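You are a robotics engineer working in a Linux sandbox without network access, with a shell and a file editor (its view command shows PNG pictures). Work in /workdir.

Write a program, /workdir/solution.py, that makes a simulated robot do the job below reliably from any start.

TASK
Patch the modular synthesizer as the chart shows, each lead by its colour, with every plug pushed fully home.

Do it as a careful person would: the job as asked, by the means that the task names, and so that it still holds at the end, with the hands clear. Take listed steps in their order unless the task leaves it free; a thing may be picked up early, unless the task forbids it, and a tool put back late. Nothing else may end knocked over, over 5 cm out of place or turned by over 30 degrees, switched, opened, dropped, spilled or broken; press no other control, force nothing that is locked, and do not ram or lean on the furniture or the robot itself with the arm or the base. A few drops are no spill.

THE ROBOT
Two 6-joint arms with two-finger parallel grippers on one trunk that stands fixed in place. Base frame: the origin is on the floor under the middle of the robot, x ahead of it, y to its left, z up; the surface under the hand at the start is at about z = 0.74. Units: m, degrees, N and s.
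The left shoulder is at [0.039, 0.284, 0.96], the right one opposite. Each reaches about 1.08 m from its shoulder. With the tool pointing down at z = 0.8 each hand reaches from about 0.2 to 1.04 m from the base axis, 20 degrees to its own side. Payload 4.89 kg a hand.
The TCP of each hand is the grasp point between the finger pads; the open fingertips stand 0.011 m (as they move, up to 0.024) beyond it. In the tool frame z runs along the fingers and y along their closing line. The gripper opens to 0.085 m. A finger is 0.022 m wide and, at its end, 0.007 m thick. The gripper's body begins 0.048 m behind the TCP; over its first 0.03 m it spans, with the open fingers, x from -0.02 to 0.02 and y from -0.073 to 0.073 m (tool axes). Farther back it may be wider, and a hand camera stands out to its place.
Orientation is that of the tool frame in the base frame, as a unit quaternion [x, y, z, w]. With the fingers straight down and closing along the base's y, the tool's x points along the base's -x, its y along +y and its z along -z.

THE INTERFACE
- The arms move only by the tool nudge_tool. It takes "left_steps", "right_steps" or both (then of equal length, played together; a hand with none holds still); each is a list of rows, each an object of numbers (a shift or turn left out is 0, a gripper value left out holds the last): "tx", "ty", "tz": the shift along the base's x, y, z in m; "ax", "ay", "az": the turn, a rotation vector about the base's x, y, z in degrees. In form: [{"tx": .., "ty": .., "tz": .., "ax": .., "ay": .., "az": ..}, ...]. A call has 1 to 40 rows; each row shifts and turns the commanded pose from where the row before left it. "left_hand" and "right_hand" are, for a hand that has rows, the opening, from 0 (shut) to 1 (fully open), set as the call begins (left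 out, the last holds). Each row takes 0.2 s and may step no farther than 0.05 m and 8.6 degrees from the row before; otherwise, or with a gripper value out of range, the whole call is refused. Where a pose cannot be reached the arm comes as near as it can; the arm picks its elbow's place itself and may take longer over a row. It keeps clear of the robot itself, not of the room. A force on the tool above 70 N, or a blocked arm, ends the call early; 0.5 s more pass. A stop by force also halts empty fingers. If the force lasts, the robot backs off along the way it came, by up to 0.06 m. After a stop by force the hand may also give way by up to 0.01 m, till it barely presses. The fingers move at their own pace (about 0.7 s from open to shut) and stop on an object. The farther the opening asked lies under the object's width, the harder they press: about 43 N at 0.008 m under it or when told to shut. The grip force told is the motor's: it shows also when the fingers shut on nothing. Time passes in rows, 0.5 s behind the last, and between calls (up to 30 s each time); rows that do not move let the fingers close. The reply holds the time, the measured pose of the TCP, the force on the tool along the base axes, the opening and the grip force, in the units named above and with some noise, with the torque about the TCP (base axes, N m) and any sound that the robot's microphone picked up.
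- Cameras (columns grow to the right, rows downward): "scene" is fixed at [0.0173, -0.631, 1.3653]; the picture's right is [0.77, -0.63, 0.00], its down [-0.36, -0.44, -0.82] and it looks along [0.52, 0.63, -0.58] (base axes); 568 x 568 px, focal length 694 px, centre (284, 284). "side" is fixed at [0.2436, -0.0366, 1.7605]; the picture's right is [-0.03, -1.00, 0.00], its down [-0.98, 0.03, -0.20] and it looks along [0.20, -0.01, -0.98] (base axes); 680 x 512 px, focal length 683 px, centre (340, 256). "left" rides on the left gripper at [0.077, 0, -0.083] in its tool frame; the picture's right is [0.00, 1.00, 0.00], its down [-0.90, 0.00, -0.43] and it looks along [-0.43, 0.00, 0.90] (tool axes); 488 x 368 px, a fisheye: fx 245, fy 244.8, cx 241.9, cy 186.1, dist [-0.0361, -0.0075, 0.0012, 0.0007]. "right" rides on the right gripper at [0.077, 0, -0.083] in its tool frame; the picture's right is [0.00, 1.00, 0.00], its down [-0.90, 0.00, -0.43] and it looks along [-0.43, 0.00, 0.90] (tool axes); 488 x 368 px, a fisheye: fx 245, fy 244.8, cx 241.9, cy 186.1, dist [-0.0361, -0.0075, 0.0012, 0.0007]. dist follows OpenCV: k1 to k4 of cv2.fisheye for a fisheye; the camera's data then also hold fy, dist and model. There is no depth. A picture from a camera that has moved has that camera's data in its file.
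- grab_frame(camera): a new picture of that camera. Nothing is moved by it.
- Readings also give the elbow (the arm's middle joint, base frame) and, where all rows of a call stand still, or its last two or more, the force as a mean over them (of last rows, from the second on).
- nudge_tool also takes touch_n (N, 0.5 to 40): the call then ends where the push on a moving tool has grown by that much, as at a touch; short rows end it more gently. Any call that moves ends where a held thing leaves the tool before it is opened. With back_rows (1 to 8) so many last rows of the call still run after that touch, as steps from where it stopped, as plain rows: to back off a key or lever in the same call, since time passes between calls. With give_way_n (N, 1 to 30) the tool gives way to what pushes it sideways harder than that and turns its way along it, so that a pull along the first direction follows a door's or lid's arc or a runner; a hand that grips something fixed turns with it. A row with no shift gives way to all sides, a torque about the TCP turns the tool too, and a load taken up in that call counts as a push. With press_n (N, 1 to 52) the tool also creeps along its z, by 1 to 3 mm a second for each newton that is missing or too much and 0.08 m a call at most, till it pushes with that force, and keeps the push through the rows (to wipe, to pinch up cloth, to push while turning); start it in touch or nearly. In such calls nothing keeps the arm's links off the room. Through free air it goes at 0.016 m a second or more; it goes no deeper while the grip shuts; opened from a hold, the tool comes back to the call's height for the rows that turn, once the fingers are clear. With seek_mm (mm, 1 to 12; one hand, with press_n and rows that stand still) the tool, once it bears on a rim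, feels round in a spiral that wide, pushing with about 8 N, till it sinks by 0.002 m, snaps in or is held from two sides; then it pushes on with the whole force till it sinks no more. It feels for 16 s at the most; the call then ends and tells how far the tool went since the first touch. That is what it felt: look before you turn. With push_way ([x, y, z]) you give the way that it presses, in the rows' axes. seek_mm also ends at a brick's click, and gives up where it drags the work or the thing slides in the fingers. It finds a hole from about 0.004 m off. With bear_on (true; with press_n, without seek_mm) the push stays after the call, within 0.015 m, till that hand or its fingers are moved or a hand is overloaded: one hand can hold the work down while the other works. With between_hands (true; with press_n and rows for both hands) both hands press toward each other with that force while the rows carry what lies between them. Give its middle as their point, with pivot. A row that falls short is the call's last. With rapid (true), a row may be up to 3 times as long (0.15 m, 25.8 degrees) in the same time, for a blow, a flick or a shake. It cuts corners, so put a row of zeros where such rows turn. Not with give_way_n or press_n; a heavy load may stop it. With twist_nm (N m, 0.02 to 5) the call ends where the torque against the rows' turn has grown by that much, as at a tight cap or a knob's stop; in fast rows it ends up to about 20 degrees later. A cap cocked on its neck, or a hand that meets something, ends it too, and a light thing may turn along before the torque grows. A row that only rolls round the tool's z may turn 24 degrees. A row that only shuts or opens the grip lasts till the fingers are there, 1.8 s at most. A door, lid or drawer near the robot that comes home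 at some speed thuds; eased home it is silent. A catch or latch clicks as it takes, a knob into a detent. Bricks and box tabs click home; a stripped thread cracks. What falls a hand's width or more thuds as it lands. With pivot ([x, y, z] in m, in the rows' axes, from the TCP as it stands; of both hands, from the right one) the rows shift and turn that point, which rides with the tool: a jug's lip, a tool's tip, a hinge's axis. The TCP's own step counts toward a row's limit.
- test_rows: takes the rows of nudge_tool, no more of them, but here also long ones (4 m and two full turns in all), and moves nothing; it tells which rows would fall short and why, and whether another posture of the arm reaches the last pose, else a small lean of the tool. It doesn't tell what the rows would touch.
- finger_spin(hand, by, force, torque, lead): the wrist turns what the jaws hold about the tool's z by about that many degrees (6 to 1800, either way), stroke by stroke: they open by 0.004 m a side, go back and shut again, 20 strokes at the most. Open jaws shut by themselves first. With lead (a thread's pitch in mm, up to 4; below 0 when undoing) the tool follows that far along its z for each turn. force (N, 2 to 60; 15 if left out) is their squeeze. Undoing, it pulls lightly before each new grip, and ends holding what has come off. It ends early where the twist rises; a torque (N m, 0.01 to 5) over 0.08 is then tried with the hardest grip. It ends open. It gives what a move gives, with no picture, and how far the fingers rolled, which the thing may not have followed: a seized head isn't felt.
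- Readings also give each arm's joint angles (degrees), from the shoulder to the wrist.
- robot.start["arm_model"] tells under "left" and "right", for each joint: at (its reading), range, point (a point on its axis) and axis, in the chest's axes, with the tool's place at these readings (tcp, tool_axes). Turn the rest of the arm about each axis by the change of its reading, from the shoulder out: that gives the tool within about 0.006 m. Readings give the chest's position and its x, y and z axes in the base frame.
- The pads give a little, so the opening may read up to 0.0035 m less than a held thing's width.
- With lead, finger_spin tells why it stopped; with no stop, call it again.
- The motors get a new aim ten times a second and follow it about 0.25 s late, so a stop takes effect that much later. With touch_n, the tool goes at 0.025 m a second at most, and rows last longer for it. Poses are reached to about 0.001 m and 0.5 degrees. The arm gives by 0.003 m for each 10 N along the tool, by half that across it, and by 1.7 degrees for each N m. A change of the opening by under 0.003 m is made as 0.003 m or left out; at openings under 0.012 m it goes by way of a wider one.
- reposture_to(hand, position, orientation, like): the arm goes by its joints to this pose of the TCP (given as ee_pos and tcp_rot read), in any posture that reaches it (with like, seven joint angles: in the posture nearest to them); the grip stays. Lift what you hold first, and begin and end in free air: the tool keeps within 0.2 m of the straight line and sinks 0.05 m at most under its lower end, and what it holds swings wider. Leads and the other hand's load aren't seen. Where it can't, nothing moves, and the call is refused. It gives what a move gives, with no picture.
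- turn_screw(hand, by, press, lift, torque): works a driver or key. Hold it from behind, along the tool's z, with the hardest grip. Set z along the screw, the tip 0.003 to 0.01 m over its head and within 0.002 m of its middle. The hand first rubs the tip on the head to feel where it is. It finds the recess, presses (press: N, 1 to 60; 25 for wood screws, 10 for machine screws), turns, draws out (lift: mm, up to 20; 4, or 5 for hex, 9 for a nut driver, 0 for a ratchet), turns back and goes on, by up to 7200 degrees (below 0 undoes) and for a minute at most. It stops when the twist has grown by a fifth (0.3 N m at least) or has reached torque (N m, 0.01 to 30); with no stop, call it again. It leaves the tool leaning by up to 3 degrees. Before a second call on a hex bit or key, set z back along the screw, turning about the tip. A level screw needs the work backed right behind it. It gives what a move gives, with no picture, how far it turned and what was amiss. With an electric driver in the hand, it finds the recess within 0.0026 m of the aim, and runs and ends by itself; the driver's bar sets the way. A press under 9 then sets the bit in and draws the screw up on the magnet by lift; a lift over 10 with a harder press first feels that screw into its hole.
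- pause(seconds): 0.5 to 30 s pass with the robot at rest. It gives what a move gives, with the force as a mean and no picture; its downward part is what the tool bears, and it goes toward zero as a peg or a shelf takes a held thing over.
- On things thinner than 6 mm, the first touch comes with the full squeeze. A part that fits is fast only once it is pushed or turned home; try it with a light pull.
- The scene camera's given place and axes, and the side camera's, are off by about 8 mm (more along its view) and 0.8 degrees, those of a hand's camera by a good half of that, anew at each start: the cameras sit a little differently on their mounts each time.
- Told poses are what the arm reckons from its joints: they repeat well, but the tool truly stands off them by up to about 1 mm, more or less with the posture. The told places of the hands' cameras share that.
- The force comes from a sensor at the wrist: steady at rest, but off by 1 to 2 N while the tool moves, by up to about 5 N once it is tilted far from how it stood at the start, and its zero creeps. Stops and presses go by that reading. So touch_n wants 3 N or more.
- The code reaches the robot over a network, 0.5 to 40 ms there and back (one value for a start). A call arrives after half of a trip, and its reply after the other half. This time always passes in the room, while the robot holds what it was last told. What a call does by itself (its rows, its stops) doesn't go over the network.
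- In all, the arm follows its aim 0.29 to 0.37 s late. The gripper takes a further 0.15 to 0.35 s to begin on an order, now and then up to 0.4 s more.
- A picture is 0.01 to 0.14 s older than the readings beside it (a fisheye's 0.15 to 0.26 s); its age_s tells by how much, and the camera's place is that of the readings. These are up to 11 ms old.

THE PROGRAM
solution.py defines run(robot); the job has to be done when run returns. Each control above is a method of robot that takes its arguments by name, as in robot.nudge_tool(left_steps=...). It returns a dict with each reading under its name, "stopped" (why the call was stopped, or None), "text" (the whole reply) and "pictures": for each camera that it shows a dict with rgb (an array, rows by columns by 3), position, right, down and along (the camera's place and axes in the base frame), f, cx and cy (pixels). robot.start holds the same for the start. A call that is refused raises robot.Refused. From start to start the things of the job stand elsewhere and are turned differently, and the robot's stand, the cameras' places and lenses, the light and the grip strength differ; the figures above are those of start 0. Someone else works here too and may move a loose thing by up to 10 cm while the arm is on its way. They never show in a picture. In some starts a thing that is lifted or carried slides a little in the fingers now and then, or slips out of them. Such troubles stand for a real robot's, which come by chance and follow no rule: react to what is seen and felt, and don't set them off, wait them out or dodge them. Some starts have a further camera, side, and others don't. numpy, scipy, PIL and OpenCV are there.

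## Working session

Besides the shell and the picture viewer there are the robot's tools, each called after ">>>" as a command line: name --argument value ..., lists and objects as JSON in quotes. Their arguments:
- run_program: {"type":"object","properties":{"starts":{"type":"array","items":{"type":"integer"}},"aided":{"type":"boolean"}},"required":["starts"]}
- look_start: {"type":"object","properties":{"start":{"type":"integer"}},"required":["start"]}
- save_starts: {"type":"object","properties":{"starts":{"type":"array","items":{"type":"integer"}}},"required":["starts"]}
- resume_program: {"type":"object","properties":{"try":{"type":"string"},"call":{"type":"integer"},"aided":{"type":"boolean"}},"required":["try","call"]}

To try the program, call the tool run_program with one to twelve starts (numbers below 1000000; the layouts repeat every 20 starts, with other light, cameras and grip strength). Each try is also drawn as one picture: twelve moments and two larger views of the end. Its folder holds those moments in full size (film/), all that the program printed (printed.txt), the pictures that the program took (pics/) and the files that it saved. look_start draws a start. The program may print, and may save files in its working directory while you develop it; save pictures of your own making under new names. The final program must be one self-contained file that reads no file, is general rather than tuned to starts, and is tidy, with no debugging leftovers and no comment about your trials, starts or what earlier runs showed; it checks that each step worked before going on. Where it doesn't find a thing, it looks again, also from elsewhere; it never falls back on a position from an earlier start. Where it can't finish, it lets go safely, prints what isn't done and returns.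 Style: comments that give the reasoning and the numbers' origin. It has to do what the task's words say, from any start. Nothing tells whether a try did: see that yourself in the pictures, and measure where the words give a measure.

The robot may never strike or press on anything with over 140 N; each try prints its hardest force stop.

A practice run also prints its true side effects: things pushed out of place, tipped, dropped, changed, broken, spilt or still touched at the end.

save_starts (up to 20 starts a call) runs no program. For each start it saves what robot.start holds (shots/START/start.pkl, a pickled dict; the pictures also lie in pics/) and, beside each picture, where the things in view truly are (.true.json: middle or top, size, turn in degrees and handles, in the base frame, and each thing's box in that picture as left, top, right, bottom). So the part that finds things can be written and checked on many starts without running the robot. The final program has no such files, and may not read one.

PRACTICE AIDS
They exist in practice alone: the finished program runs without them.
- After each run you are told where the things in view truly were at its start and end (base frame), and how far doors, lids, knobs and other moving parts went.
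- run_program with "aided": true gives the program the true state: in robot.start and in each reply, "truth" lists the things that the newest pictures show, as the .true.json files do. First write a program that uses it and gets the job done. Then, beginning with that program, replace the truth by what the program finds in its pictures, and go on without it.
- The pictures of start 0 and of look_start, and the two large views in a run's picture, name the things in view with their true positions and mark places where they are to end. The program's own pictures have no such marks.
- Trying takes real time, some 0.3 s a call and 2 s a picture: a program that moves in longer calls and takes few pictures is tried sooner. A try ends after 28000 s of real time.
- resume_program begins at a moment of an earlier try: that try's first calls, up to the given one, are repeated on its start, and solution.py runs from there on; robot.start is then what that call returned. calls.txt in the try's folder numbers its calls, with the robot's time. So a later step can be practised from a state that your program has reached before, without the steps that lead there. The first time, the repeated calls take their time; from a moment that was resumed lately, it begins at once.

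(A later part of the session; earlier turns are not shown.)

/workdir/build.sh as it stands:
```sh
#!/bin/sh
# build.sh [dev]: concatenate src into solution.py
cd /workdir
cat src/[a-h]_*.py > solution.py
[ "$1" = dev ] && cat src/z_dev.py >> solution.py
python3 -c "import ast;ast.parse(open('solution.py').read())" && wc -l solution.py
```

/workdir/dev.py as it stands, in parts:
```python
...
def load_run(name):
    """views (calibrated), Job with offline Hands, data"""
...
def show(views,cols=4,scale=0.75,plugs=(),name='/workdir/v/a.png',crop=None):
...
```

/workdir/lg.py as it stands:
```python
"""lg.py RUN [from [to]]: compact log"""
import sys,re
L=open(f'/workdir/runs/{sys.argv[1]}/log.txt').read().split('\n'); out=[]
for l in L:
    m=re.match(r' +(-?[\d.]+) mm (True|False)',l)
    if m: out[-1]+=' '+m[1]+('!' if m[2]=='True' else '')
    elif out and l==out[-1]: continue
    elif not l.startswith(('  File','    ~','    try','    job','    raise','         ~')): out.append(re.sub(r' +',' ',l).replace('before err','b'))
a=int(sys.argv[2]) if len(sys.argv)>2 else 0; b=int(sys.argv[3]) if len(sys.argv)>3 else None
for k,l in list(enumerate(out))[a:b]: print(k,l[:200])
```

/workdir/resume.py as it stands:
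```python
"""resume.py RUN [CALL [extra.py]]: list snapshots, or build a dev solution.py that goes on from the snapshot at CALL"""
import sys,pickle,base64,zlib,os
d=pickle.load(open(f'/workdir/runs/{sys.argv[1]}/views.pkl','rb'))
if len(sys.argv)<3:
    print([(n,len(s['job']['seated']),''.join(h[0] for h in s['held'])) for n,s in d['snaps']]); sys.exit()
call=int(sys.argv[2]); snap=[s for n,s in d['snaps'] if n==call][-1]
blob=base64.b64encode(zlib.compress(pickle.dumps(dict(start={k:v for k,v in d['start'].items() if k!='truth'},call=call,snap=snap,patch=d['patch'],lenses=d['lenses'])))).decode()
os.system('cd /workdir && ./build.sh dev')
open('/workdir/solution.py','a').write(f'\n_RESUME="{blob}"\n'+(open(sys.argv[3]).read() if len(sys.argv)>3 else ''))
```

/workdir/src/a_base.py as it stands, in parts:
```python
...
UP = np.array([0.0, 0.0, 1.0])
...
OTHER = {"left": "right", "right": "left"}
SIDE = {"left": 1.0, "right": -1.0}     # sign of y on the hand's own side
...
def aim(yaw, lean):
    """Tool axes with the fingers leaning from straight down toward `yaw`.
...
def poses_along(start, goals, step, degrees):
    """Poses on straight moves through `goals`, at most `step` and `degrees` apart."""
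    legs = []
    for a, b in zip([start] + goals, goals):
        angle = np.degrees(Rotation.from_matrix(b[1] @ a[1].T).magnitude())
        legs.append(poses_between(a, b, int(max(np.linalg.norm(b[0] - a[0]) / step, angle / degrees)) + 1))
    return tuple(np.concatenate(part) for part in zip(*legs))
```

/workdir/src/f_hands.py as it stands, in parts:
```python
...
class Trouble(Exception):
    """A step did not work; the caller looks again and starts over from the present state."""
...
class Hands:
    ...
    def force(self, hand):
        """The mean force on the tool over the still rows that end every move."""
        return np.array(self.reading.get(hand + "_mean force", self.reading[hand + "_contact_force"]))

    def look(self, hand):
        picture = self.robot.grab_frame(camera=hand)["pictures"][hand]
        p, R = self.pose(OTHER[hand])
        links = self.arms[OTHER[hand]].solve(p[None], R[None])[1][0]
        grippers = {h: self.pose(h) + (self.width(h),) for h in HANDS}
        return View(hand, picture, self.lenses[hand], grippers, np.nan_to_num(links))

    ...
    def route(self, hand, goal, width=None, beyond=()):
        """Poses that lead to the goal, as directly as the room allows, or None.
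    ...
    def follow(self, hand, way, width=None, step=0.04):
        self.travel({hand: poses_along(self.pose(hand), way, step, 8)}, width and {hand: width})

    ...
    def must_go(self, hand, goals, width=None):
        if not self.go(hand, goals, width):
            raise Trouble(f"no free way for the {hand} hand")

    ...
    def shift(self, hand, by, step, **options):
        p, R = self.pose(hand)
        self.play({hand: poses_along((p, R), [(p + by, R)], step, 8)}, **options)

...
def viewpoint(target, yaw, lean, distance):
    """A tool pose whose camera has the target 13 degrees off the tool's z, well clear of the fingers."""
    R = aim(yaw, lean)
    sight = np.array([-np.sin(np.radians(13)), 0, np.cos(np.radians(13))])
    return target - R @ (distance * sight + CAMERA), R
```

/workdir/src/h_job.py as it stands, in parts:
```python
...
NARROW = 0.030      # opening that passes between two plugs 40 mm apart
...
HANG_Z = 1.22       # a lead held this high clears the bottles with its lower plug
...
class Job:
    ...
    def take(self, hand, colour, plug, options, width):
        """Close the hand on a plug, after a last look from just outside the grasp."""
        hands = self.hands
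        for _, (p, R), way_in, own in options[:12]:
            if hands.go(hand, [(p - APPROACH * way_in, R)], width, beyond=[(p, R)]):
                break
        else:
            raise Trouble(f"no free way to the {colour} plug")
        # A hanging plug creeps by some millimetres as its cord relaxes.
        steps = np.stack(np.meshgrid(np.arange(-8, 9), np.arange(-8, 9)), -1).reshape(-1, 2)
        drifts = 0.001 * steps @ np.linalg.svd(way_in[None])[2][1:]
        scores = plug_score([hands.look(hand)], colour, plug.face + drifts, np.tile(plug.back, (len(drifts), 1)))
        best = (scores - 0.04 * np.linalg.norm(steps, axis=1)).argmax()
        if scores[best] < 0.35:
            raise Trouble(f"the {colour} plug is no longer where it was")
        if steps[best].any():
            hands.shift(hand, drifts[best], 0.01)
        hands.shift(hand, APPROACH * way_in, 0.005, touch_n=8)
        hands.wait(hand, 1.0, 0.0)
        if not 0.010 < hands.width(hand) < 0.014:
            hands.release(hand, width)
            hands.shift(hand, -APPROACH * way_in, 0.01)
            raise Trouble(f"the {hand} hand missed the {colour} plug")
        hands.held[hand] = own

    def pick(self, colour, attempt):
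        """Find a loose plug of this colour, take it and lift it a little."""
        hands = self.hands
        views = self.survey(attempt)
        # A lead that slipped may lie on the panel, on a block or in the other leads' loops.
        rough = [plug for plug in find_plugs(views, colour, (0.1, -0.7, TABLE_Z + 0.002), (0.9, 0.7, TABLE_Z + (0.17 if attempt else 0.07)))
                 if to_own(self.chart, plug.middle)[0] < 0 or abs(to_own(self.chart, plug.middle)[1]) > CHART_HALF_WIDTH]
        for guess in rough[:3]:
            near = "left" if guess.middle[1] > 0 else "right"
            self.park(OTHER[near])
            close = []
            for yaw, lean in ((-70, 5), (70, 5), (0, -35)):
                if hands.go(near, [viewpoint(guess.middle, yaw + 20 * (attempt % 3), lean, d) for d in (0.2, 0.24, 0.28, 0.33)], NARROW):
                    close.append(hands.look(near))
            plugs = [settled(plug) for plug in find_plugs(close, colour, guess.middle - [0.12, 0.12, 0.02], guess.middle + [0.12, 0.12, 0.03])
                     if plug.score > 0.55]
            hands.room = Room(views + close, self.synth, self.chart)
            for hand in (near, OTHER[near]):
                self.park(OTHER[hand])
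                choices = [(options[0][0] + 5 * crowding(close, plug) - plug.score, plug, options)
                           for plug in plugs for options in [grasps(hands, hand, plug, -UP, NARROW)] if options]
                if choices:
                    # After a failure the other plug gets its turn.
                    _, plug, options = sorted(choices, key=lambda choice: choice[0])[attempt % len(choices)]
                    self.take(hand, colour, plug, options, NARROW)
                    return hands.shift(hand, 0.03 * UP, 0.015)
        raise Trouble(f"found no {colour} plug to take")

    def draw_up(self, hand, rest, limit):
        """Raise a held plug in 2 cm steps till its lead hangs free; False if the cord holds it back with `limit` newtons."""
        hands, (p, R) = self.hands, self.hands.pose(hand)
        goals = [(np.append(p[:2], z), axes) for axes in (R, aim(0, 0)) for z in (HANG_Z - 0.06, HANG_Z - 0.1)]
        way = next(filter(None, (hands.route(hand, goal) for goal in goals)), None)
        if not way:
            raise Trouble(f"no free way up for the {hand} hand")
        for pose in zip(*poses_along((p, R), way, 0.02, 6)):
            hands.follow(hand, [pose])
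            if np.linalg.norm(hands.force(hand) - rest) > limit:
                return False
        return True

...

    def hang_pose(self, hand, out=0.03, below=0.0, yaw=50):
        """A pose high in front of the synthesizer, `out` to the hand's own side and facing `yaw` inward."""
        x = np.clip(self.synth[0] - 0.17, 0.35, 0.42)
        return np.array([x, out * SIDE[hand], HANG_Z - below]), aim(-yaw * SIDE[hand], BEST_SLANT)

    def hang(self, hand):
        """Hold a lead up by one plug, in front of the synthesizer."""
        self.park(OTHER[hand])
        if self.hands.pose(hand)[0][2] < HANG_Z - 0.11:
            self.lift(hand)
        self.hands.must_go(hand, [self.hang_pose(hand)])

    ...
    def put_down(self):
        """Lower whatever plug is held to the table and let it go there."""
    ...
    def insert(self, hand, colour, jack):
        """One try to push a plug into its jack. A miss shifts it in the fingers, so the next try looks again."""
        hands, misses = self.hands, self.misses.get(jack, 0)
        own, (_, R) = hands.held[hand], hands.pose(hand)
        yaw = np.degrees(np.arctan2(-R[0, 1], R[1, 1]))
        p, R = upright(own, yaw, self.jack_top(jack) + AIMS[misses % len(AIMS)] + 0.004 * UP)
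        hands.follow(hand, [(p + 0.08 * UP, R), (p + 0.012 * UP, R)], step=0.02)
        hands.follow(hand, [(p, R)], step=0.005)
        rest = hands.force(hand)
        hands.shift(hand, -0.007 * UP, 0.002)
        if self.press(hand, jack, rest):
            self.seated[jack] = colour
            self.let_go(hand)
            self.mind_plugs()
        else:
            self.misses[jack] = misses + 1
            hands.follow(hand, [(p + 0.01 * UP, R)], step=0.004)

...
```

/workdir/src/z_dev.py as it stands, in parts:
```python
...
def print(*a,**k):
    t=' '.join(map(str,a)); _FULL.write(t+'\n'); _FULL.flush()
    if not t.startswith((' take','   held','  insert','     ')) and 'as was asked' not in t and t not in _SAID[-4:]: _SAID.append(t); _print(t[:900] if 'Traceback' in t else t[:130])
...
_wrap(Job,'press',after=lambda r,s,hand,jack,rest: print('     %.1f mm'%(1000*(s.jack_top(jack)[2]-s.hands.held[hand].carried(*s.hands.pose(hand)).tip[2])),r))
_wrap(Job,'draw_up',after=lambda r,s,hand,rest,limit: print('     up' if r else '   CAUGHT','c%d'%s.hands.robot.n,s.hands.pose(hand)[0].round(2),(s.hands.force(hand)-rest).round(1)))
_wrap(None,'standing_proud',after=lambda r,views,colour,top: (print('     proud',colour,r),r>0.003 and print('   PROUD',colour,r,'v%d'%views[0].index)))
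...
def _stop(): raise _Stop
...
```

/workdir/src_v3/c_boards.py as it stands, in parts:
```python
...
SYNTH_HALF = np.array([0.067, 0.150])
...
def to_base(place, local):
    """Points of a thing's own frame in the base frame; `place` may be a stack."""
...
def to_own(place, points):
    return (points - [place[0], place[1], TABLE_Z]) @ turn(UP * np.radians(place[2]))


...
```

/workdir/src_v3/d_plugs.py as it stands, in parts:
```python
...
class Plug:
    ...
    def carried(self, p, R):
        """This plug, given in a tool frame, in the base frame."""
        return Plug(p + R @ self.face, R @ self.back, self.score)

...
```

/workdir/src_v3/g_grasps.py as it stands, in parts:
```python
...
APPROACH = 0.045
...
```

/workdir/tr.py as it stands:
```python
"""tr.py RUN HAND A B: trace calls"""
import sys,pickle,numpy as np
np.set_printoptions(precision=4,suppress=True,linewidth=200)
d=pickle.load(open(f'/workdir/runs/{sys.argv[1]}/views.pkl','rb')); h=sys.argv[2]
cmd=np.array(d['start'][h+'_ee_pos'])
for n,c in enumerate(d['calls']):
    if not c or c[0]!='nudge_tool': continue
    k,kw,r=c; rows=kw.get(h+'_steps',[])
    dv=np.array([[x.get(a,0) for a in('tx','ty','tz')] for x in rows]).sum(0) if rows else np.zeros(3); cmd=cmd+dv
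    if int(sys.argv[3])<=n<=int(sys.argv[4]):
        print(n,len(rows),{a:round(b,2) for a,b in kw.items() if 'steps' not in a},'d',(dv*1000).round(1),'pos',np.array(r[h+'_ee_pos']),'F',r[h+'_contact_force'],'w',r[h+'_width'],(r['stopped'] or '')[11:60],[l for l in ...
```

```bash
cd /workdir; python3 lg.py 030_start6 0 40 | cut -c1-150; python3 tr.py 030_start6 right 236 285 | cut -c1-170; cat > t8.py <<'E'
exec(open('dev.py').read())
vs,job=load_run('030_start6')
show([vs[k] for k in (3,5,25,26,53,54,55,58,59,60,66,67)],4,0.85)
E
python3 t8.py
```

```text
0  take c89 v27 red left [0.494 0.356 0.746] 0.99 err [-0. -0.4 0. ] tilt 90/90 cost -0.90 slant 45 skew 0
1  up c117 [0.52 0.34 1.16] [-0.4 0.4 0.4]
2  take c127 v30 red right [ 0.436 -0.007 0.939] 0.98 err [0.5 0.6 0.1] tilt 6/3 cost -1.26 slant 45 skew 0
3  held v31 l [ 7.3 0.1 34.1] slant 46 lat 1 s 0.68 err [-0.3 0.1 -0.1] tilt 1/1
4  held v31 r [11.6 0.3 29.8] slant 46 lat -0 s 0.61 err [-0. 0. 0.1] tilt 1/2
5  insert c136 left (1, 'rear') yaw -21 13.5!
6  held v33 r [12. -0.1 28.9] slant 48 lat -0 s 0.59 err [-0.6 -0.2 -0.3] tilt 2/1
7  insert c157 right (3, 'rear') yaw 19 13.4!
8 blue lead: found no blue plug to take
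9  take c238 v53 blue right [ 0.417 -0.125 0.746] 0.99 err [0.5 0.2 0. ] tilt 90/91 cost 1.47 slant 135 skew 10
10  CAUGHT c251 [ 0.42 -0.12 0.85] [ 2. -0.1 -2.8]
11  [call 262 ['heard: thud, thud']]
12  CAUGHT c262 [ 0.31 -0.02 0.81] [ 2.6 -4.4 0.1]
13  up c321 [0.31 0.19 1.16] [-2.9 -1.3 2.6]
14  take c331 v56 blue left [0.446 0.018 0.871] 0.92 err [ 0.9 -1.5 0. ] tilt 6/3 cost -1.26 slant 45 skew 0
15  take c354 v59 blue right [ 0.423 -0.02 0.943] 0.90 err [-0.7 0. 2.1] tilt 9/6 cost -1.26 slant 45 skew 0
16  MOVED v60 [-34.6 16.2 -16.1]
17  held v60 l [12. -0.5 26.8] slant 49 lat -1 s 0.54 err [-1.5 -0. 0.4] tilt 4/6
18  held v60 r [12.9 -0.4 30.7] slant 48 lat 0 s 0.54 err [-1.2 0.2 -0.3] tilt 3/3
19  held v62 l [11.9 -0.2 27.3] slant 49 lat 1 s 0.50 err [-0.8 -0. -0.1] tilt 1/1
20  held v62 r [12.8 -0.1 31.7] slant 46 lat 0 s 0.56 err [-0.8 0.7 -0.7] tilt 1/3
21  insert c367 left (2, 'rear') yaw -37 13.7!
22  held v64 r [12.6 -0.1 31.4] slant 48 lat -0 s 0.54 err [-0.3 0.3 -0.8] tilt 2/2
23  insert c387 right (4, 'rear') yaw 3 14.3!
24 green lead: found no green plug to take
25  take c864 v180 orange left [0.391 0.166 0.746] 0.99 err [-1. -0.6 0. ] tilt 90/90 cost -0.90 slant 45 skew 0
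26  up c892 [0.38 0.14 1.16] [-0.3 0.5 0.3]
27  take c902 v183 orange right [ 0.397 -0.017 0.943] 0.98 err [0. 0.6 0.6] tilt 8/4 cost -1.19 slant 45 skew 0
28  held v184 l [ 9.4 0.5 33.4] slant 50 lat -2 s 0.70 err [-0.9 0.5 -0. ] tilt 5/4
29  held v184 r [12.1 0.1 31.8] slant 45 lat -0 s 0.67 err [ 0.9 0.2 -1.2] tilt 0/4
30  insert c911 left (3, 'front') yaw -37 13.6!
31  held v186 r [13.1 0. 29.5] slant 49 lat 0 s 0.67 err [-0.5 -0.2 -0.1] tilt 4/4
32  insert c931 right (4, 'front') yaw 3 14.1!
33  take c978 v197 yellow left [0.367 0.258 0.746] 0.99 err [-0.1 -0.4 0. ] tilt 90/90 cost -0.61 slant 45 skew 10
34  CAUGHT c991 [0.4 0.26 0.87] [ 2.9 -0.9 -2.2]
35  up c1015 [0.2 0.31 1.16] [-0.1 -0.2 1. ]
36  take c1025 v200 yellow right [ 0.385 -0.025 0.949] 0.98 err [0. 0.5 1.1] tilt 11/12 cost -1.26 slant 45 skew 0
37  MOVED v201 [-25.7 -4.8 11.3]
38  held v201 l [ 7.6 0.1 33.8] slant 47 lat -0 s 0.73 err [-0.6 0.2 0.3] tilt 2/2
39  held v201 r [11.3 0. 30.5] slant 45 lat -1 s 0.59 err [-0.1 0.2 0.1] tilt 1/2
238 0 {} d [0. 0. 0.] pos [ 0.5418 -0.0775  0.8937] F [-2.1, -0.3, 0.1] w 0.0295  
240 12 {'right_hand': 0.35} d [-126.7  -45.9  -83. ] pos [ 0.4153 -0.1231  0.8106] F [1.5, 1.6, -0.5] w 0.0295  
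242 3 {} d [2. 2. 0.] pos [ 0.4171 -0.1204  0.8107] F [1.4, 1.4, -0.6] w 0.0295  
243 12 {'touch_n': 8} d [  0.   0. -45.] pos [ 0.4168 -0.1211  0.7658] F [1.0, 1.5, 0.3] w 0.0295  
244 6 {'right_hand': 0.0} d [0. 0. 0.] pos [ 0.4168 -0.121   0.7659] F [1.4, 1.9, 0.2] w 0.012  
245 5 {} d [ 0.  0. 30.] pos [ 0.4184 -0.1212  0.7943] F [4.6, 3.2, -3.8] w 0.012  
247 0 {} d [0. 0. 0.] pos [ 0.4185 -0.1212  0.7944] F [4.1, 2.9, -3.2] w 0.012  
249 3 {} d [ 0.   0.  19.2] pos [ 0.4187 -0.1213  0.8136] F [5.3, 3.0, -3.9] w 0.012  
250 3 {} d [-0.2  0.1 19.3] pos [ 0.4182 -0.1213  0.8329] F [6.1, 2.8, -5.7] w 0.0116  
251 3 {} d [ 0.3  0.1 19.2] pos [ 0.4186 -0.1215  0.8516] F [5.3, 3.0, -5.7] w 0.0116  
259 4 {} d [  0.    0.  -57.2] pos [ 0.417  -0.1209  0.7961] F [1.5, 1.7, -0.2] w 0.0116  
260 32 {'touch_n': 14} d [-106.1  106.1    0. ] pos [ 0.3122 -0.0155  0.7959] F [5.5, -0.7, -1.5] w 0.012  
262 3 {} d [ 0.   0.  19.2] pos [ 0.3121 -0.016   0.814 ] F [7.2, -0.9, -3.4] w 0.012  ['heard: thud, thud']
```

View /workdir/v/a.png

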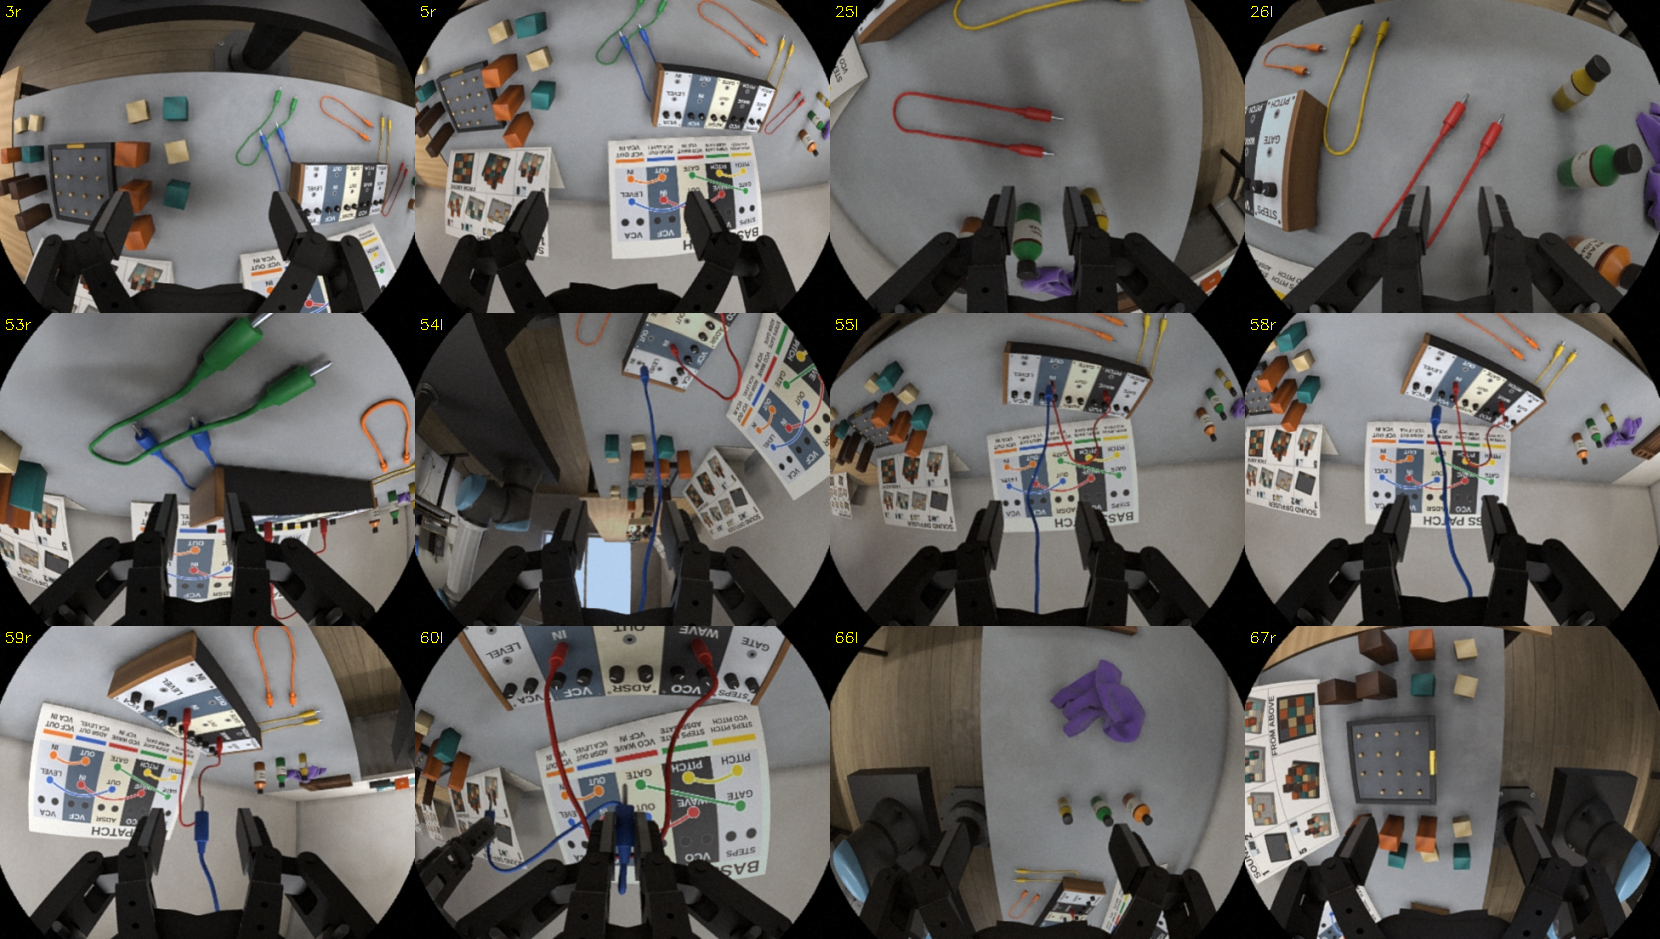

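```bash
cd /workdir; python3 - <<'E'
s=open('src/h_job.py').read()
a=s.index('    def draw_up('); b=s.index('    def hang_pose(')
s=s[:a]+'''    def draw_up(self, hand, goals, rest, limit):
        """Take a held plug to the first free goal in 2 cm steps; False if its cord holds it back with `limit` newtons."""
        hands = self.hands
        way = next(filter(None, (hands.route(hand, goal) for goal in goals)), None)
        if not way:
            raise Trouble(f"no free way up for the {hand} hand")
        for pose in zip(*poses_along(hands.pose(hand), way, 0.02, 6)):
            hands.follow(hand, [pose])
            if np.linalg.norm(hands.force(hand) - rest) > limit:
                return False
        return True

    def lift(self, hand):
        """Raise a lead till it hangs free.

        A cord that is caught under the case drags it toward the hand from about 4 N on, and comes
        out at about 7 N. So such a cord is pulled from straight over the case's nearest edge.
        """
        hands = self.hands
        (p, R), rest = hands.pose(hand), hands.force(hand)

        def high_over(spot):
            return [(np.append(spot[:2], z), axes) for axes in (R, aim(0, 0)) for z in (HANG_Z - 0.06, HANG_Z - 0.1)]

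        if self.draw_up(hand, high_over(p), rest, 2.2):
            return
        cord = hands.held[hand].carried(p, R).face + 0.04 * hands.held[hand].carried(p, R).back
        edge = to_base(self.synth, np.append(np.clip(to_own(self.synth, cord)[:2], -SYNTH_HALF, SYNTH_HALF), 0)) + p - cord
        low = [(np.append(edge[:2], hands.pose(hand)[0][2] + rise), R) for rise in (0, 0.02, 0.04, 0.08)]
        if not (self.draw_up(hand, low + high_over(edge), rest, 11) and self.draw_up(hand, high_over(edge), rest, 11)):
            self.put_down()
            raise Trouble("the cord is caught")

'''+s[b:]
open('src/h_job.py','w').write(s)
s=open('src/z_dev.py').read()
s=s.replace("after=lambda r,s,hand,rest,limit:","after=lambda r,s,hand,goals,rest,limit:")
open('src/z_dev.py','w').write(s)
E
cat > x1.py <<'E'
def _syn(s,hand):
    H=s.hands
    H.must_go(OTHER[hand],[viewpoint(to_base(s.synth,[0,0,0.05]),-60*SIDE[OTHER[hand]],15,d) for d in (0.35,0.4,0.45)])
    v=H.look(OTHER[hand]); print([(t['centre'],t['yaw']+90) for t in v.truth if 'synth' in t['name']],s.synth)
_lift=Job.lift
def _lift2(s,hand):
    n=s.hands.robot.n; f0=s.hands.force(hand)
    _lift(s,hand)
    print(' '.join('%.2f:%.1f,%.1f,%.1f'%(c[2][hand+'_ee_pos'][2],*(np.array(c[2][hand+'_mean force'])-f0)) for c in _CALLS[n+1:] if c[0]=='nudge_tool'))
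    _syn(s,hand); _stop()
Job.lift=_lift2
E
python3 resume.py 030_start6; python3 resume.py 030_start4; python3 resume.py 030_start10;  python3 resume.py 030_start6 245 x1.py
```

```text
[(58, 0, ''), (95, 0, 'l'), (132, 0, 'lr'), (153, 1, 'r'), (174, 2, ''), (207, 2, ''), (245, 2, 'r'), (336, 2, 'rl'), (359, 2, 'lr'), (363, 2, 'lr'), (383, 3, 'r'), (404, 4, ''), (467, 4, ''), (515, 4, ''), (578, 4, ''), (641, 4, ''), (674, 4, ''), (722, 4, ''), (785, 4, ''), (833, 4, ''), (870, 4, 'l'), (907, 4, 'lr'), (927, 5, 'r'), (947, 6, ''), (984, 6, 'l'), (1030, 6, 'lr'), (1034, 6, 'lr'), (1054, 7, 'r'), (1115, 8, ''), (1178, 8, ''), (1241, 8, ''), (1304, 8, ''), (1367, 8, ''), (1400, 8, ''), (1463, 8, ''), (1526, 8, ''), (1614, 8, ''), (1662, 8, ''), (1710, 8, ''), (1773, 8, ''), (1836, 8, ''), (1899, 8, ''), (1962, 8, ''), (2025, 8, ''), (2113, 8, ''), (2176, 8, ''), (2224, 8, ''), (2272, 8, ''), (2335, 8, ''), (2368, 8, ''), (2431, 8, ''), (2494, 8, ''), (2567, 8, ''), (2630, 8, ''), (2663, 8, ''), (2726, 8, ''), (2774, 8, ''), (2807, 8, ''), (2870, 8, ''), (2918, 8, ''), (3006, 8, ''), (3054, 8, ''), (3087, 8, ''), (3150, 8, ''), (3183, 8, ''), (3231, 8, ''), (3294, 8, ''), (3357, 8, '')]
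[(58, 0, ''), (95, 0, 'l'), (132, 0, 'lr'), (154, 1, 'r'), (174, 2, ''), (211, 2, 'r'), (248, 2, 'rl'), (269, 3, 'r'), (293, 4, ''), (330, 4, 'r'), (371, 4, 'rl'), (391, 5, 'r'), (415, 6, ''), (452, 6, 'l'), (489, 6, 'lr'), (512, 7, 'r'), (532, 8, ''), (569, 8, 'l'), (624, 8, 'lr'), (628, 8, 'lr'), (651, 8, 'rl'), (671, 9, 'r')]
[(58, 0, ''), (95, 0, 'l'), (132, 0, 'lr'), (154, 0, 'lr'), (158, 0, 'lr'), (182, 0, 'rl'), (192, 0, 'rl'), (202, 0, 'rl'), (206, 0, 'rl'), (229, 0, 'rl'), (239, 0, 'rl'), (261, 1, 'r'), (281, 2, ''), (318, 2, 'r'), (363, 2, 'rl'), (385, 3, 'r'), (407, 4, ''), (444, 4, 'r'), (485, 4, 'rl'), (495, 4, 'rl'), (505, 4, 'rl'), (515, 4, 'rl'), (525, 4, 'rl'), (535, 4, 'rl'), (556, 5, 'r'), (566, 5, 'r'), (589, 6, ''), (623, 6, 'r'), (670, 6, 'rl'), (691, 7, 'r'), (713, 8, ''), (750, 8, 'l'), (787, 8, 'lr'), (809, 9, 'r')]
1696 solution.py
```

>>> resume_program --try "030_start6" --call 245 --aided true

```text
start 6: the program ran to its end; ended at 435 s after 73 calls; force stops 0; side effects: ms blue lead a is still touched; picture: runs/031_start6/film.png
truly, at the start (base frame, m): yellow lead middle [0.476, 0.23, 0.743]; yellow plug middle [0.378, 0.258, 0.746], turned -95.0 degrees; yellow plug middle [0.375, 0.218, 0.746], turned -95.0 degrees; green lead middle [0.435, -0.161, 0.746]; green plug middle [0.361, -0.088, 0.746], turned -111.0 degrees; green plug middle [0.347, -0.125, 0.746], turned -110.0 degrees; red lead middle [0.599, 0.317, 0.743]; red plug middle [0.523, 0.385, 0.746], turned -120.0 degrees; red plug middle [0.503, 0.351, 0.746], turned -120.0 degrees; blue lead middle [0.525, -0.099, 0.743]; blue plug middle [0.426, -0.121, 0.746], turned -66.0 degrees; blue plug middle [0.442, -0.158, 0.746], turned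 -66.0 degrees; orange lead middle [0.37, 0.051, 0.743]; orange plug middle [0.425, 0.136, 0.746], turned 158.0 degrees; orange plug middle [0.388, 0.151, 0.746], turned 158.0 degrees; cleaner bottle middle [0.56, 0.47, 0.789], turned -75.0 degrees
truly, at the end (base frame, m): yellow lead middle [0.476, 0.23, 0.743]; yellow plug middle [0.378, 0.258, 0.746], turned -94.0 degrees; yellow plug middle [0.375, 0.218, 0.746], turned -95.0 degrees; green lead middle [0.451, -0.11, 0.744]; green plug middle [0.351, -0.085, 0.746], turned -87.0 degrees; green plug middle [0.357, -0.119, 0.746], turned -80.0 degrees; red lead middle [0.563, 0.052, 0.892]; red plug middle [0.549, 0.0, 0.803], turned 43.0 degrees; red plug middle [0.55, 0.112, 0.803], turned -112.0 degrees; blue lead middle [0.521, -0.084, 1.01]; blue plug middle [0.455, -0.091, 1.139], turned -95.0 degrees; blue plug middle [0.523, -0.097, 0.844], turned 12.0 degrees; orange lead middle [0.37, 0.051, 0.743]; orange plug middle [0.425, 0.136, 0.746], turned 158.0 degrees; orange plug middle [0.388, 0.151, 0.746], turned 158.0 degrees; modular synthesizer middle [0.554, 0.056, 0.772], turned -91.0 degrees
   CAUGHT c296 [ 0.43 -0.12  0.89] [-4.9 -2.1  3.7]
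0.81:-0.2,-0.6,0.3 0.83:0.3,-0.8,-1.1 0.85:0.3,-0.9,-1.6 0.87:-0.3,-1.4,-0.4 0.89:-4.9,-2.1,3.7 0.89:-4.4,-1.7,3.5 0.89:-4.6,-2.0,
[([0.554, 0.056, 0.772], -1.0)] [ 0.55340521  0.05587714 -0.73335084]
seated 2 pecks 0 takes 1
calls 318 cpu 11
```

```bash
cd /workdir; python3 - <<'E'
def sub(path,pairs):
    s=open(path).read()
    for a,b in pairs:
        assert a in s,(path,a)
        s=s.replace(a,b)
    open(path,'w').write(s)
sub('src/h_job.py',[
('''        """Close the hand on a plug, after a last look from just outside the grasp."""''','''        """Close the hand on a plug, after a last look from just outside the grasp. Returns the force read there."""'''),
('''        hands.shift(hand, APPROACH * way_in, 0.005, touch_n=8)
''','''        rest = hands.force(hand)
        hands.shift(hand, APPROACH * way_in, 0.005, touch_n=8)
'''),
('''        hands.held[hand] = own

    def pick(''','''        hands.held[hand] = own
        return rest

    def pick('''),
('take it and lift it a little','take it and lift it'),
('''                    self.take(hand, colour, plug, options, NARROW)
                    return hands.shift(hand, 0.03 * UP, 0.015)
''','''                    return self.lift(hand, self.take(hand, colour, plug, options, NARROW))
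'''),
('''    def lift(self, hand):
        """Raise a lead till it hangs free.
''','''    def lift(self, hand, rest):
        """Raise a lead till it hangs free; `rest` is the force that the hand reads with nothing pulling.
'''),
('''        hands = self.hands
        (p, R), rest = hands.pose(hand), hands.force(hand)

''','''        hands, (p, R) = self.hands, self.hands.pose(hand)

'''),
("            self.lift(hand)\n","            self.lift(hand, self.hands.force(hand))\n"),
("rest, 2.2)","rest, 2.5)"),
])
sub('x1.py',[("def _lift2(s,hand):","def _lift2(s,hand,f0):"),("; f0=s.hands.force(hand)",""),("_lift(s,hand)","_lift(s,hand,f0)"),("print(' '.join","_print(' '.join")])
E
python3 resume.py 030_start4 532 x1.py
```

```text
1696 solution.py
```

>>> resume_program --try "030_start4" --call 532 --aided true

```text
start 4: the program ran to its end; ended at 966 s after 132 calls; force stops 0; side effects: ms yellow lead b is still touched; picture: runs/032_start4/film.png
truly, at the start (base frame, m): yellow lead middle [0.45, 0.166, 0.743]; yellow plug middle [0.352, 0.192, 0.746], turned -94.0 degrees; yellow plug middle [0.35, 0.152, 0.746], turned -94.0 degrees; green lead middle [0.587, -0.34, 0.743]; green plug middle [0.512, -0.271, 0.746], turned -121.0 degrees; green plug middle [0.491, -0.305, 0.746], turned -121.0 degrees; red lead middle [0.603, 0.294, 0.743]; red plug middle [0.504, 0.317, 0.746], turned -91.0 degrees; red plug middle [0.503, 0.277, 0.746], turned -91.0 degrees; blue lead middle [0.472, -0.175, 0.743]; blue plug middle [0.369, -0.181, 0.746], turned -67.0 degrees; blue plug middle [0.384, -0.217, 0.746], turned -67.0 degrees; orange lead middle [0.407, -0.005, 0.743]; orange plug middle [0.376, 0.091, 0.746], turned -151.0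 degrees; orange plug middle [0.341, 0.072, 0.746], turned -151.0 degrees; modular synthesizer middle [0.559, 0.006, 0.772], turned -86.0 degrees
truly, at the end (base frame, m): yellow lead middle [0.439, 0.096, 1.012]; yellow plug middle [0.439, 0.12, 0.841], turned 50.0 degrees; yellow plug middle [0.381, 0.068, 1.139], turned -61.0 degrees; green lead middle [0.533, 0.063, 0.892]; green plug middle [0.509, -0.002, 0.803], turned -70.0 degrees; green plug middle [0.535, 0.114, 0.803], turned 141.0 degrees; red lead middle [0.598, 0.008, 0.867]; red plug middle [0.555, -0.053, 0.803], turned 57.0 degrees; red plug middle [0.542, 0.058, 0.803], turned -108.0 degrees; blue lead middle [0.604, -0.058, 0.851]; blue plug middle [0.548, 0.003, 0.803], turned 139.0 degrees; blue plug middle [0.562, -0.108, 0.803], turned -57.0 degrees; orange lead middle [0.531, -0.091, 0.896]; orange plug middle [0.522, -0.113, 0.803], turned 40.0 degrees; orange plug middle [0.515, -0.058, 0.803], turned -104.0 degrees; modular synthesizer middle [0.553, 0.003, 0.772], turned -83.0 degrees
   CAUGHT c587 [0.37 0.19 0.88] [ 2.1 -0.8 -2.5]
   [call 601 stopped: row 3 (left hand): the held thing left the tool]
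   [call 601 ['heard: thud']]
yellow lead: the plug slipped out of the left hand
   MOVED v14 [-5.5 -2.8  2.5]
0.79:1.2,1.6,-1.2 0.81:0.2,0.7,-0.6 0.83:-0.9,-0.1,-0.3 0.85:-0.4,-0.4,-0.3 0.87:-0.7,0.2,-0.3 0.89:-0.8,-0.1,-0.2 0.90:-0.6,0.1,-0.0 0.92:-0.3,-0.2,-0.1 0.94:-0.9,-0.1,-0.3 0.96:-0.6,-0.1,-0.4 0.98:-0.7,0.0,-0.4 1.00:-0.5,-0.1,-0.2 1.02:-0.8,-0.3,-0.5 1.04:-0.7,-0.2,-0.1 1.06:-0.8,0.0,-0.2 1.08:-0.5,-0.1,-0.4 1.10:-0.5,-0.1,-0.1 1.12:-0.4,-0.2,-0.1 1.14:-0.7,-0.3,-0.2 1.16:-0.6,-0.2,-0.4
[([0.553, 0.003, 0.772], 7.0)] [5.52245992e-01 2.37283956e-03 6.77398890e+00]
synth moved [-6. -3.  3.]
seated 8 pecks 0 takes 2
calls 664 cpu 28
```

```bash
cd /workdir; python3 resume.py 028_start3 157 x1.py
```

```text
1696 solution.py
```

>>> resume_program --try "028_start3" --call 157 --aided true

```text
start 3: the program ran to its end; ended at 385 s after 122 calls; force stops 0; side effects: ms blue lead a is still touched; picture: runs/033_start3/film.png
truly, at the start (base frame, m): yellow lead middle [0.496, 0.279, 0.743]; yellow plug middle [0.399, 0.307, 0.746], turned -95.0 degrees; yellow plug middle [0.395, 0.267, 0.746], turned -95.0 degrees; green lead middle [0.524, -0.266, 0.743]; green plug middle [0.426, -0.239, 0.746], turned -94.0 degrees; green plug middle [0.423, -0.279, 0.746], turned -94.0 degrees; red lead middle [0.362, 0.22, 0.743]; red plug middle [0.26, 0.225, 0.746], turned -81.0 degrees; red plug middle [0.266, 0.185, 0.746], turned -81.0 degrees; blue lead middle [0.368, -0.13, 0.743]; blue plug middle [0.269, -0.106, 0.746], turned -92.0 degrees; blue plug middle [0.268, -0.146, 0.746], turned -92.0 degrees; orange lead middle [0.333, 0.011, 0.743]; orange plug middle [0.349, 0.112, 0.746], turned -177.0 degrees; orange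 plug middle [0.309, 0.11, 0.746], turned -177.0 degrees; polish bottle middle [0.545, 0.425, 0.795], turned -75.0 degrees
truly, at the end (base frame, m): yellow lead middle [0.496, 0.279, 0.743]; yellow plug middle [0.399, 0.307, 0.746], turned -95.0 degrees; yellow plug middle [0.395, 0.267, 0.746], turned -95.0 degrees; green lead middle [0.524, -0.266, 0.743]; green plug middle [0.426, -0.239, 0.746], turned -94.0 degrees; green plug middle [0.423, -0.279, 0.746], turned -94.0 degrees; red lead middle [0.449, 0.023, 0.891]; red plug middle [0.42, -0.025, 0.803], turned 47.0 degrees; red plug middle [0.432, 0.087, 0.803], turned -117.0 degrees; blue lead middle [0.342, -0.109, 1.002]; blue plug middle [0.322, -0.059, 1.137], turned 31.0 degrees; blue plug middle [0.337, -0.131, 0.832], turned 149.0 degrees; orange lead middle [0.334, 0.012, 0.743]; orange plug middle [0.349, 0.112, 0.746], turned -177.0 degrees; orange plug middle [0.309, 0.11, 0.746], turned -177.0 degrees; modular synthesizer middle [0.431, 0.03, 0.772], turned -97.0 degrees
   CAUGHT c199 [ 0.28 -0.15  0.86] [ 2.   0.9 -1.8]
   [call 216 stopped: row 3 (right hand): the held thing left the tool]
   [call 216 ['heard: thud']]
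blue lead: the plug slipped out of the right hand
   MOVED v12 [-12.3   5.4  -5.7]
0.79:-0.9,-1.0,-0.4 0.81:-1.6,-0.1,-0.0 0.83:-1.1,-0.0,-0.1 0.85:-1.1,0.0,0.3 0.87:-1.2,-0.2,-0.2 0.89:-1.0,-0.2,0.3 0.91:-1.4,0.1,0.1 0.93:-1.0,-0.1,0.1 0.94:-1.0,0.0,0.0 0.96:-1.5,-0.1,0.1 0.98:-1.3,-0.9,0.3 1.00:-1.2,-0.5,0.1 1.02:-0.9,0.1,-0.1 1.04:-1.1,-0.0,0.1 1.06:-0.8,-0.5,-0.1 1.08:-1.4,0.0,0.3 1.10:-1.1,0.1,0.6 1.12:-1.5,0.1,0.2 1.14:-1.0,-0.2,0.6 1.16:-0.8,0.1,0.4
[([0.431, 0.03, 0.772], -7.0)] [ 0.43088409  0.03070316 -6.84114864]
synth moved [-12.   5.  -6.]
seated 2 pecks 0 takes 2
calls 279 cpu 21
```

```bash
cd /workdir; python3 tr.py 032_start4 left 580 602 | cut -c1-150;  python3 tr.py 033_start3 right 193 217 | cut -c1-150
```

```text
580 6 {'left_hand': 0.0} d [0. 0. 0.] pos [0.3705 0.1915 0.7654] F [1.1, -1.0, -0.5] w 0.0119  
582 3 {} d [ 0.   0.  19.7] pos [0.3704 0.1914 0.7854] F [1.2, -0.9, -1.3] w 0.0119  
583 3 {} d [ 0.1  0.1 19.5] pos [0.3706 0.1914 0.8045] F [1.7, -0.8, -1.4] w 0.0119  
584 3 {} d [-0.1  0.1 20.1] pos [0.3709 0.1914 0.8245] F [2.0, -0.8, -1.4] w 0.0119  
585 3 {} d [-0.4  0.1 19.8] pos [0.3702 0.1917 0.8448] F [2.4, -1.2, -2.0] w 0.0119  
586 3 {} d [ 0.3 -0.2 19.2] pos [0.3706 0.1913 0.8636] F [2.6, -1.2, -2.5] w 0.0119  
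587 3 {} d [-0.1  0.2 20.2] pos [0.3707 0.1918 0.8836] F [3.4, -1.8, -3.4] w 0.0119  
589 3 {} d [16.3 -6.9  0. ] pos [0.3863 0.1847 0.8843] F [0.9, -0.6, -0.9] w 0.0119  
590 3 {} d [17.  -6.7 -0.7] pos [0.4037 0.1781 0.8833] F [0.9, -0.5, -1.1] w 0.0119  
591 3 {} d [15.8 -7.   0.3] pos [0.4196 0.171  0.8837] F [0.7, -0.8, -0.7] w 0.0119  
592 3 {} d [16.2 -6.8 -0.1] pos [0.4355 0.1638 0.8838] F [0.7, -0.5, -0.3] w 0.0119  
593 3 {} d [16.6 -6.5 -0.2] pos [0.4521 0.1573 0.8829] F [0.9, -0.5, -0.4] w 0.0119  
594 3 {} d [16.3 -6.9  0.7] pos [0.468  0.1503 0.8843] F [1.0, -0.8, -0.7] w 0.0119  
596 3 {} d [ 0.   0.  19.7] pos [0.4681 0.1506 0.904 ] F [1.2, -0.8, -0.7] w 0.0119  
597 3 {} d [ 0.  -0.3 19.7] pos [0.4683 0.1506 0.9234] F [1.3, -0.4, -1.3] w 0.0119  
598 3 {} d [-0.2 -0.3 20. ] pos [0.4687 0.1505 0.9427] F [1.9, -0.6, -4.0] w 0.0115  
599 3 {} d [-0.6 -0.2 20.4] pos [0.4677 0.1494 0.9628] F [1.5, -0.6, -6.9] w 0.0115  
600 3 {} d [ 0.4  0.9 20. ] pos [0.4674 0.1505 0.9832] F [1.4, -0.9, -6.6] w 0.0115  
601 3 {} d [ 0.8 -0.1 19.3] pos [0.4688 0.151  1.0035] F [1.1, -1.1, -0.5] w 0.0 row 3 (left hand): the held thing left the tool;  ['heard: thud']
193 6 {'right_hand': 0.0} d [0. 0. 0.] pos [ 0.2853 -0.15    0.7657] F [0.3, 1.4, -0.5] w 0.012  
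195 3 {} d [ 0.   0.  19.7] pos [ 0.2852 -0.1501  0.7846] F [-0.1, 1.5, -1.1] w 0.012  
196 3 {} d [ 0.1  0.1 20.5] pos [ 0.2855 -0.1501  0.8053] F [-0.4, 1.7, -1.7] w 0.012  
197 3 {} d [-0.2  0.1 19.5] pos [ 0.2856 -0.15    0.8253] F [0.3, 1.1, -1.3] w 0.012  
198 3 {} d [-0.3  0.  19.3] pos [ 0.2852 -0.1503  0.8443] F [1.2, 1.7, -2.2] w 0.012  
199 3 {} d [ 0.1  0.3 20. ] pos [ 0.2848 -0.1497  0.8643] F [1.6, 1.7, -3.0] w 0.012  
201 3 {} d [15.5  5.7  0. ] pos [ 0.3005 -0.1438  0.8641] F [-0.6, 1.7, -1.2] w 0.012  
202 3 {} d [15.2  5.5  0.2] pos [ 0.3152 -0.1383  0.8641] F [-0.1, 0.7, -1.4] w 0.012  
203 3 {} d [16.   5.8  0.2] pos [ 0.3314 -0.1329  0.8645] F [-0.7, 1.4, -1.1] w 0.012  
204 3 {} d [15.2  6.1 -0.2] pos [ 0.3467 -0.1262  0.8644] F [-0.6, 0.6, -1.3] w 0.012  
205 3 {} d [15.4  5.1 -0.1] pos [ 0.3622 -0.121   0.864 ] F [-0.7, 1.2, -0.9] w 0.012  
207 3 {} d [ 0.   0.  19.7] pos [ 0.3619 -0.1212  0.8841] F [-0.2, 1.2, -1.1] w 0.012  
208 3 {} d [ 0.3  0.2 19.4] pos [ 0.3624 -0.121   0.903 ] F [0.3, 0.7, -1.7] w 0.012  
209 3 {} d [-0.2  0.  20.2] pos [ 0.3625 -0.1211  0.9231] F [1.0, 0.8, -3.8] w 0.012  
210 3 {} d [-0.3  0.1 19.8] pos [ 0.3623 -0.1214  0.9422] F [0.4, 1.0, -5.3] w 0.0116  
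211 3 {} d [-0.1  0.4 20.5] pos [ 0.3617 -0.1204  0.9628] F [0.5, 1.5, -5.9] w 0.0116  
212 3 {} d [ 0.4 -0.6 19.6] pos [ 0.3619 -0.1213  0.9824] F [-0.2, 1.2, -7.3] w 0.0116  
213 3 {} d [ 0.2  0.3 19.7] pos [ 0.362  -0.1206  1.002 ] F [-0.3, 1.4, -7.0] w 0.0116  
214 3 {} d [ 0.1 -0.5 19.9] pos [ 0.3622 -0.1211  1.0218] F [-0.3, 1.8, -5.7] w 0.0116  
215 3 {} d [-0.1  0.  19.8] pos [ 0.3619 -0.1211  1.0417] F [0.2, 1.9, -6.1] w 0.0116  
216 3 {} d [ 0.2  0.  19.6] pos [ 0.3625 -0.1209  1.0624] F [0.7, 1.4, -0.3] w 0.0 row 3 (right hand): the held thing left the tool; ['heard: thud']
```

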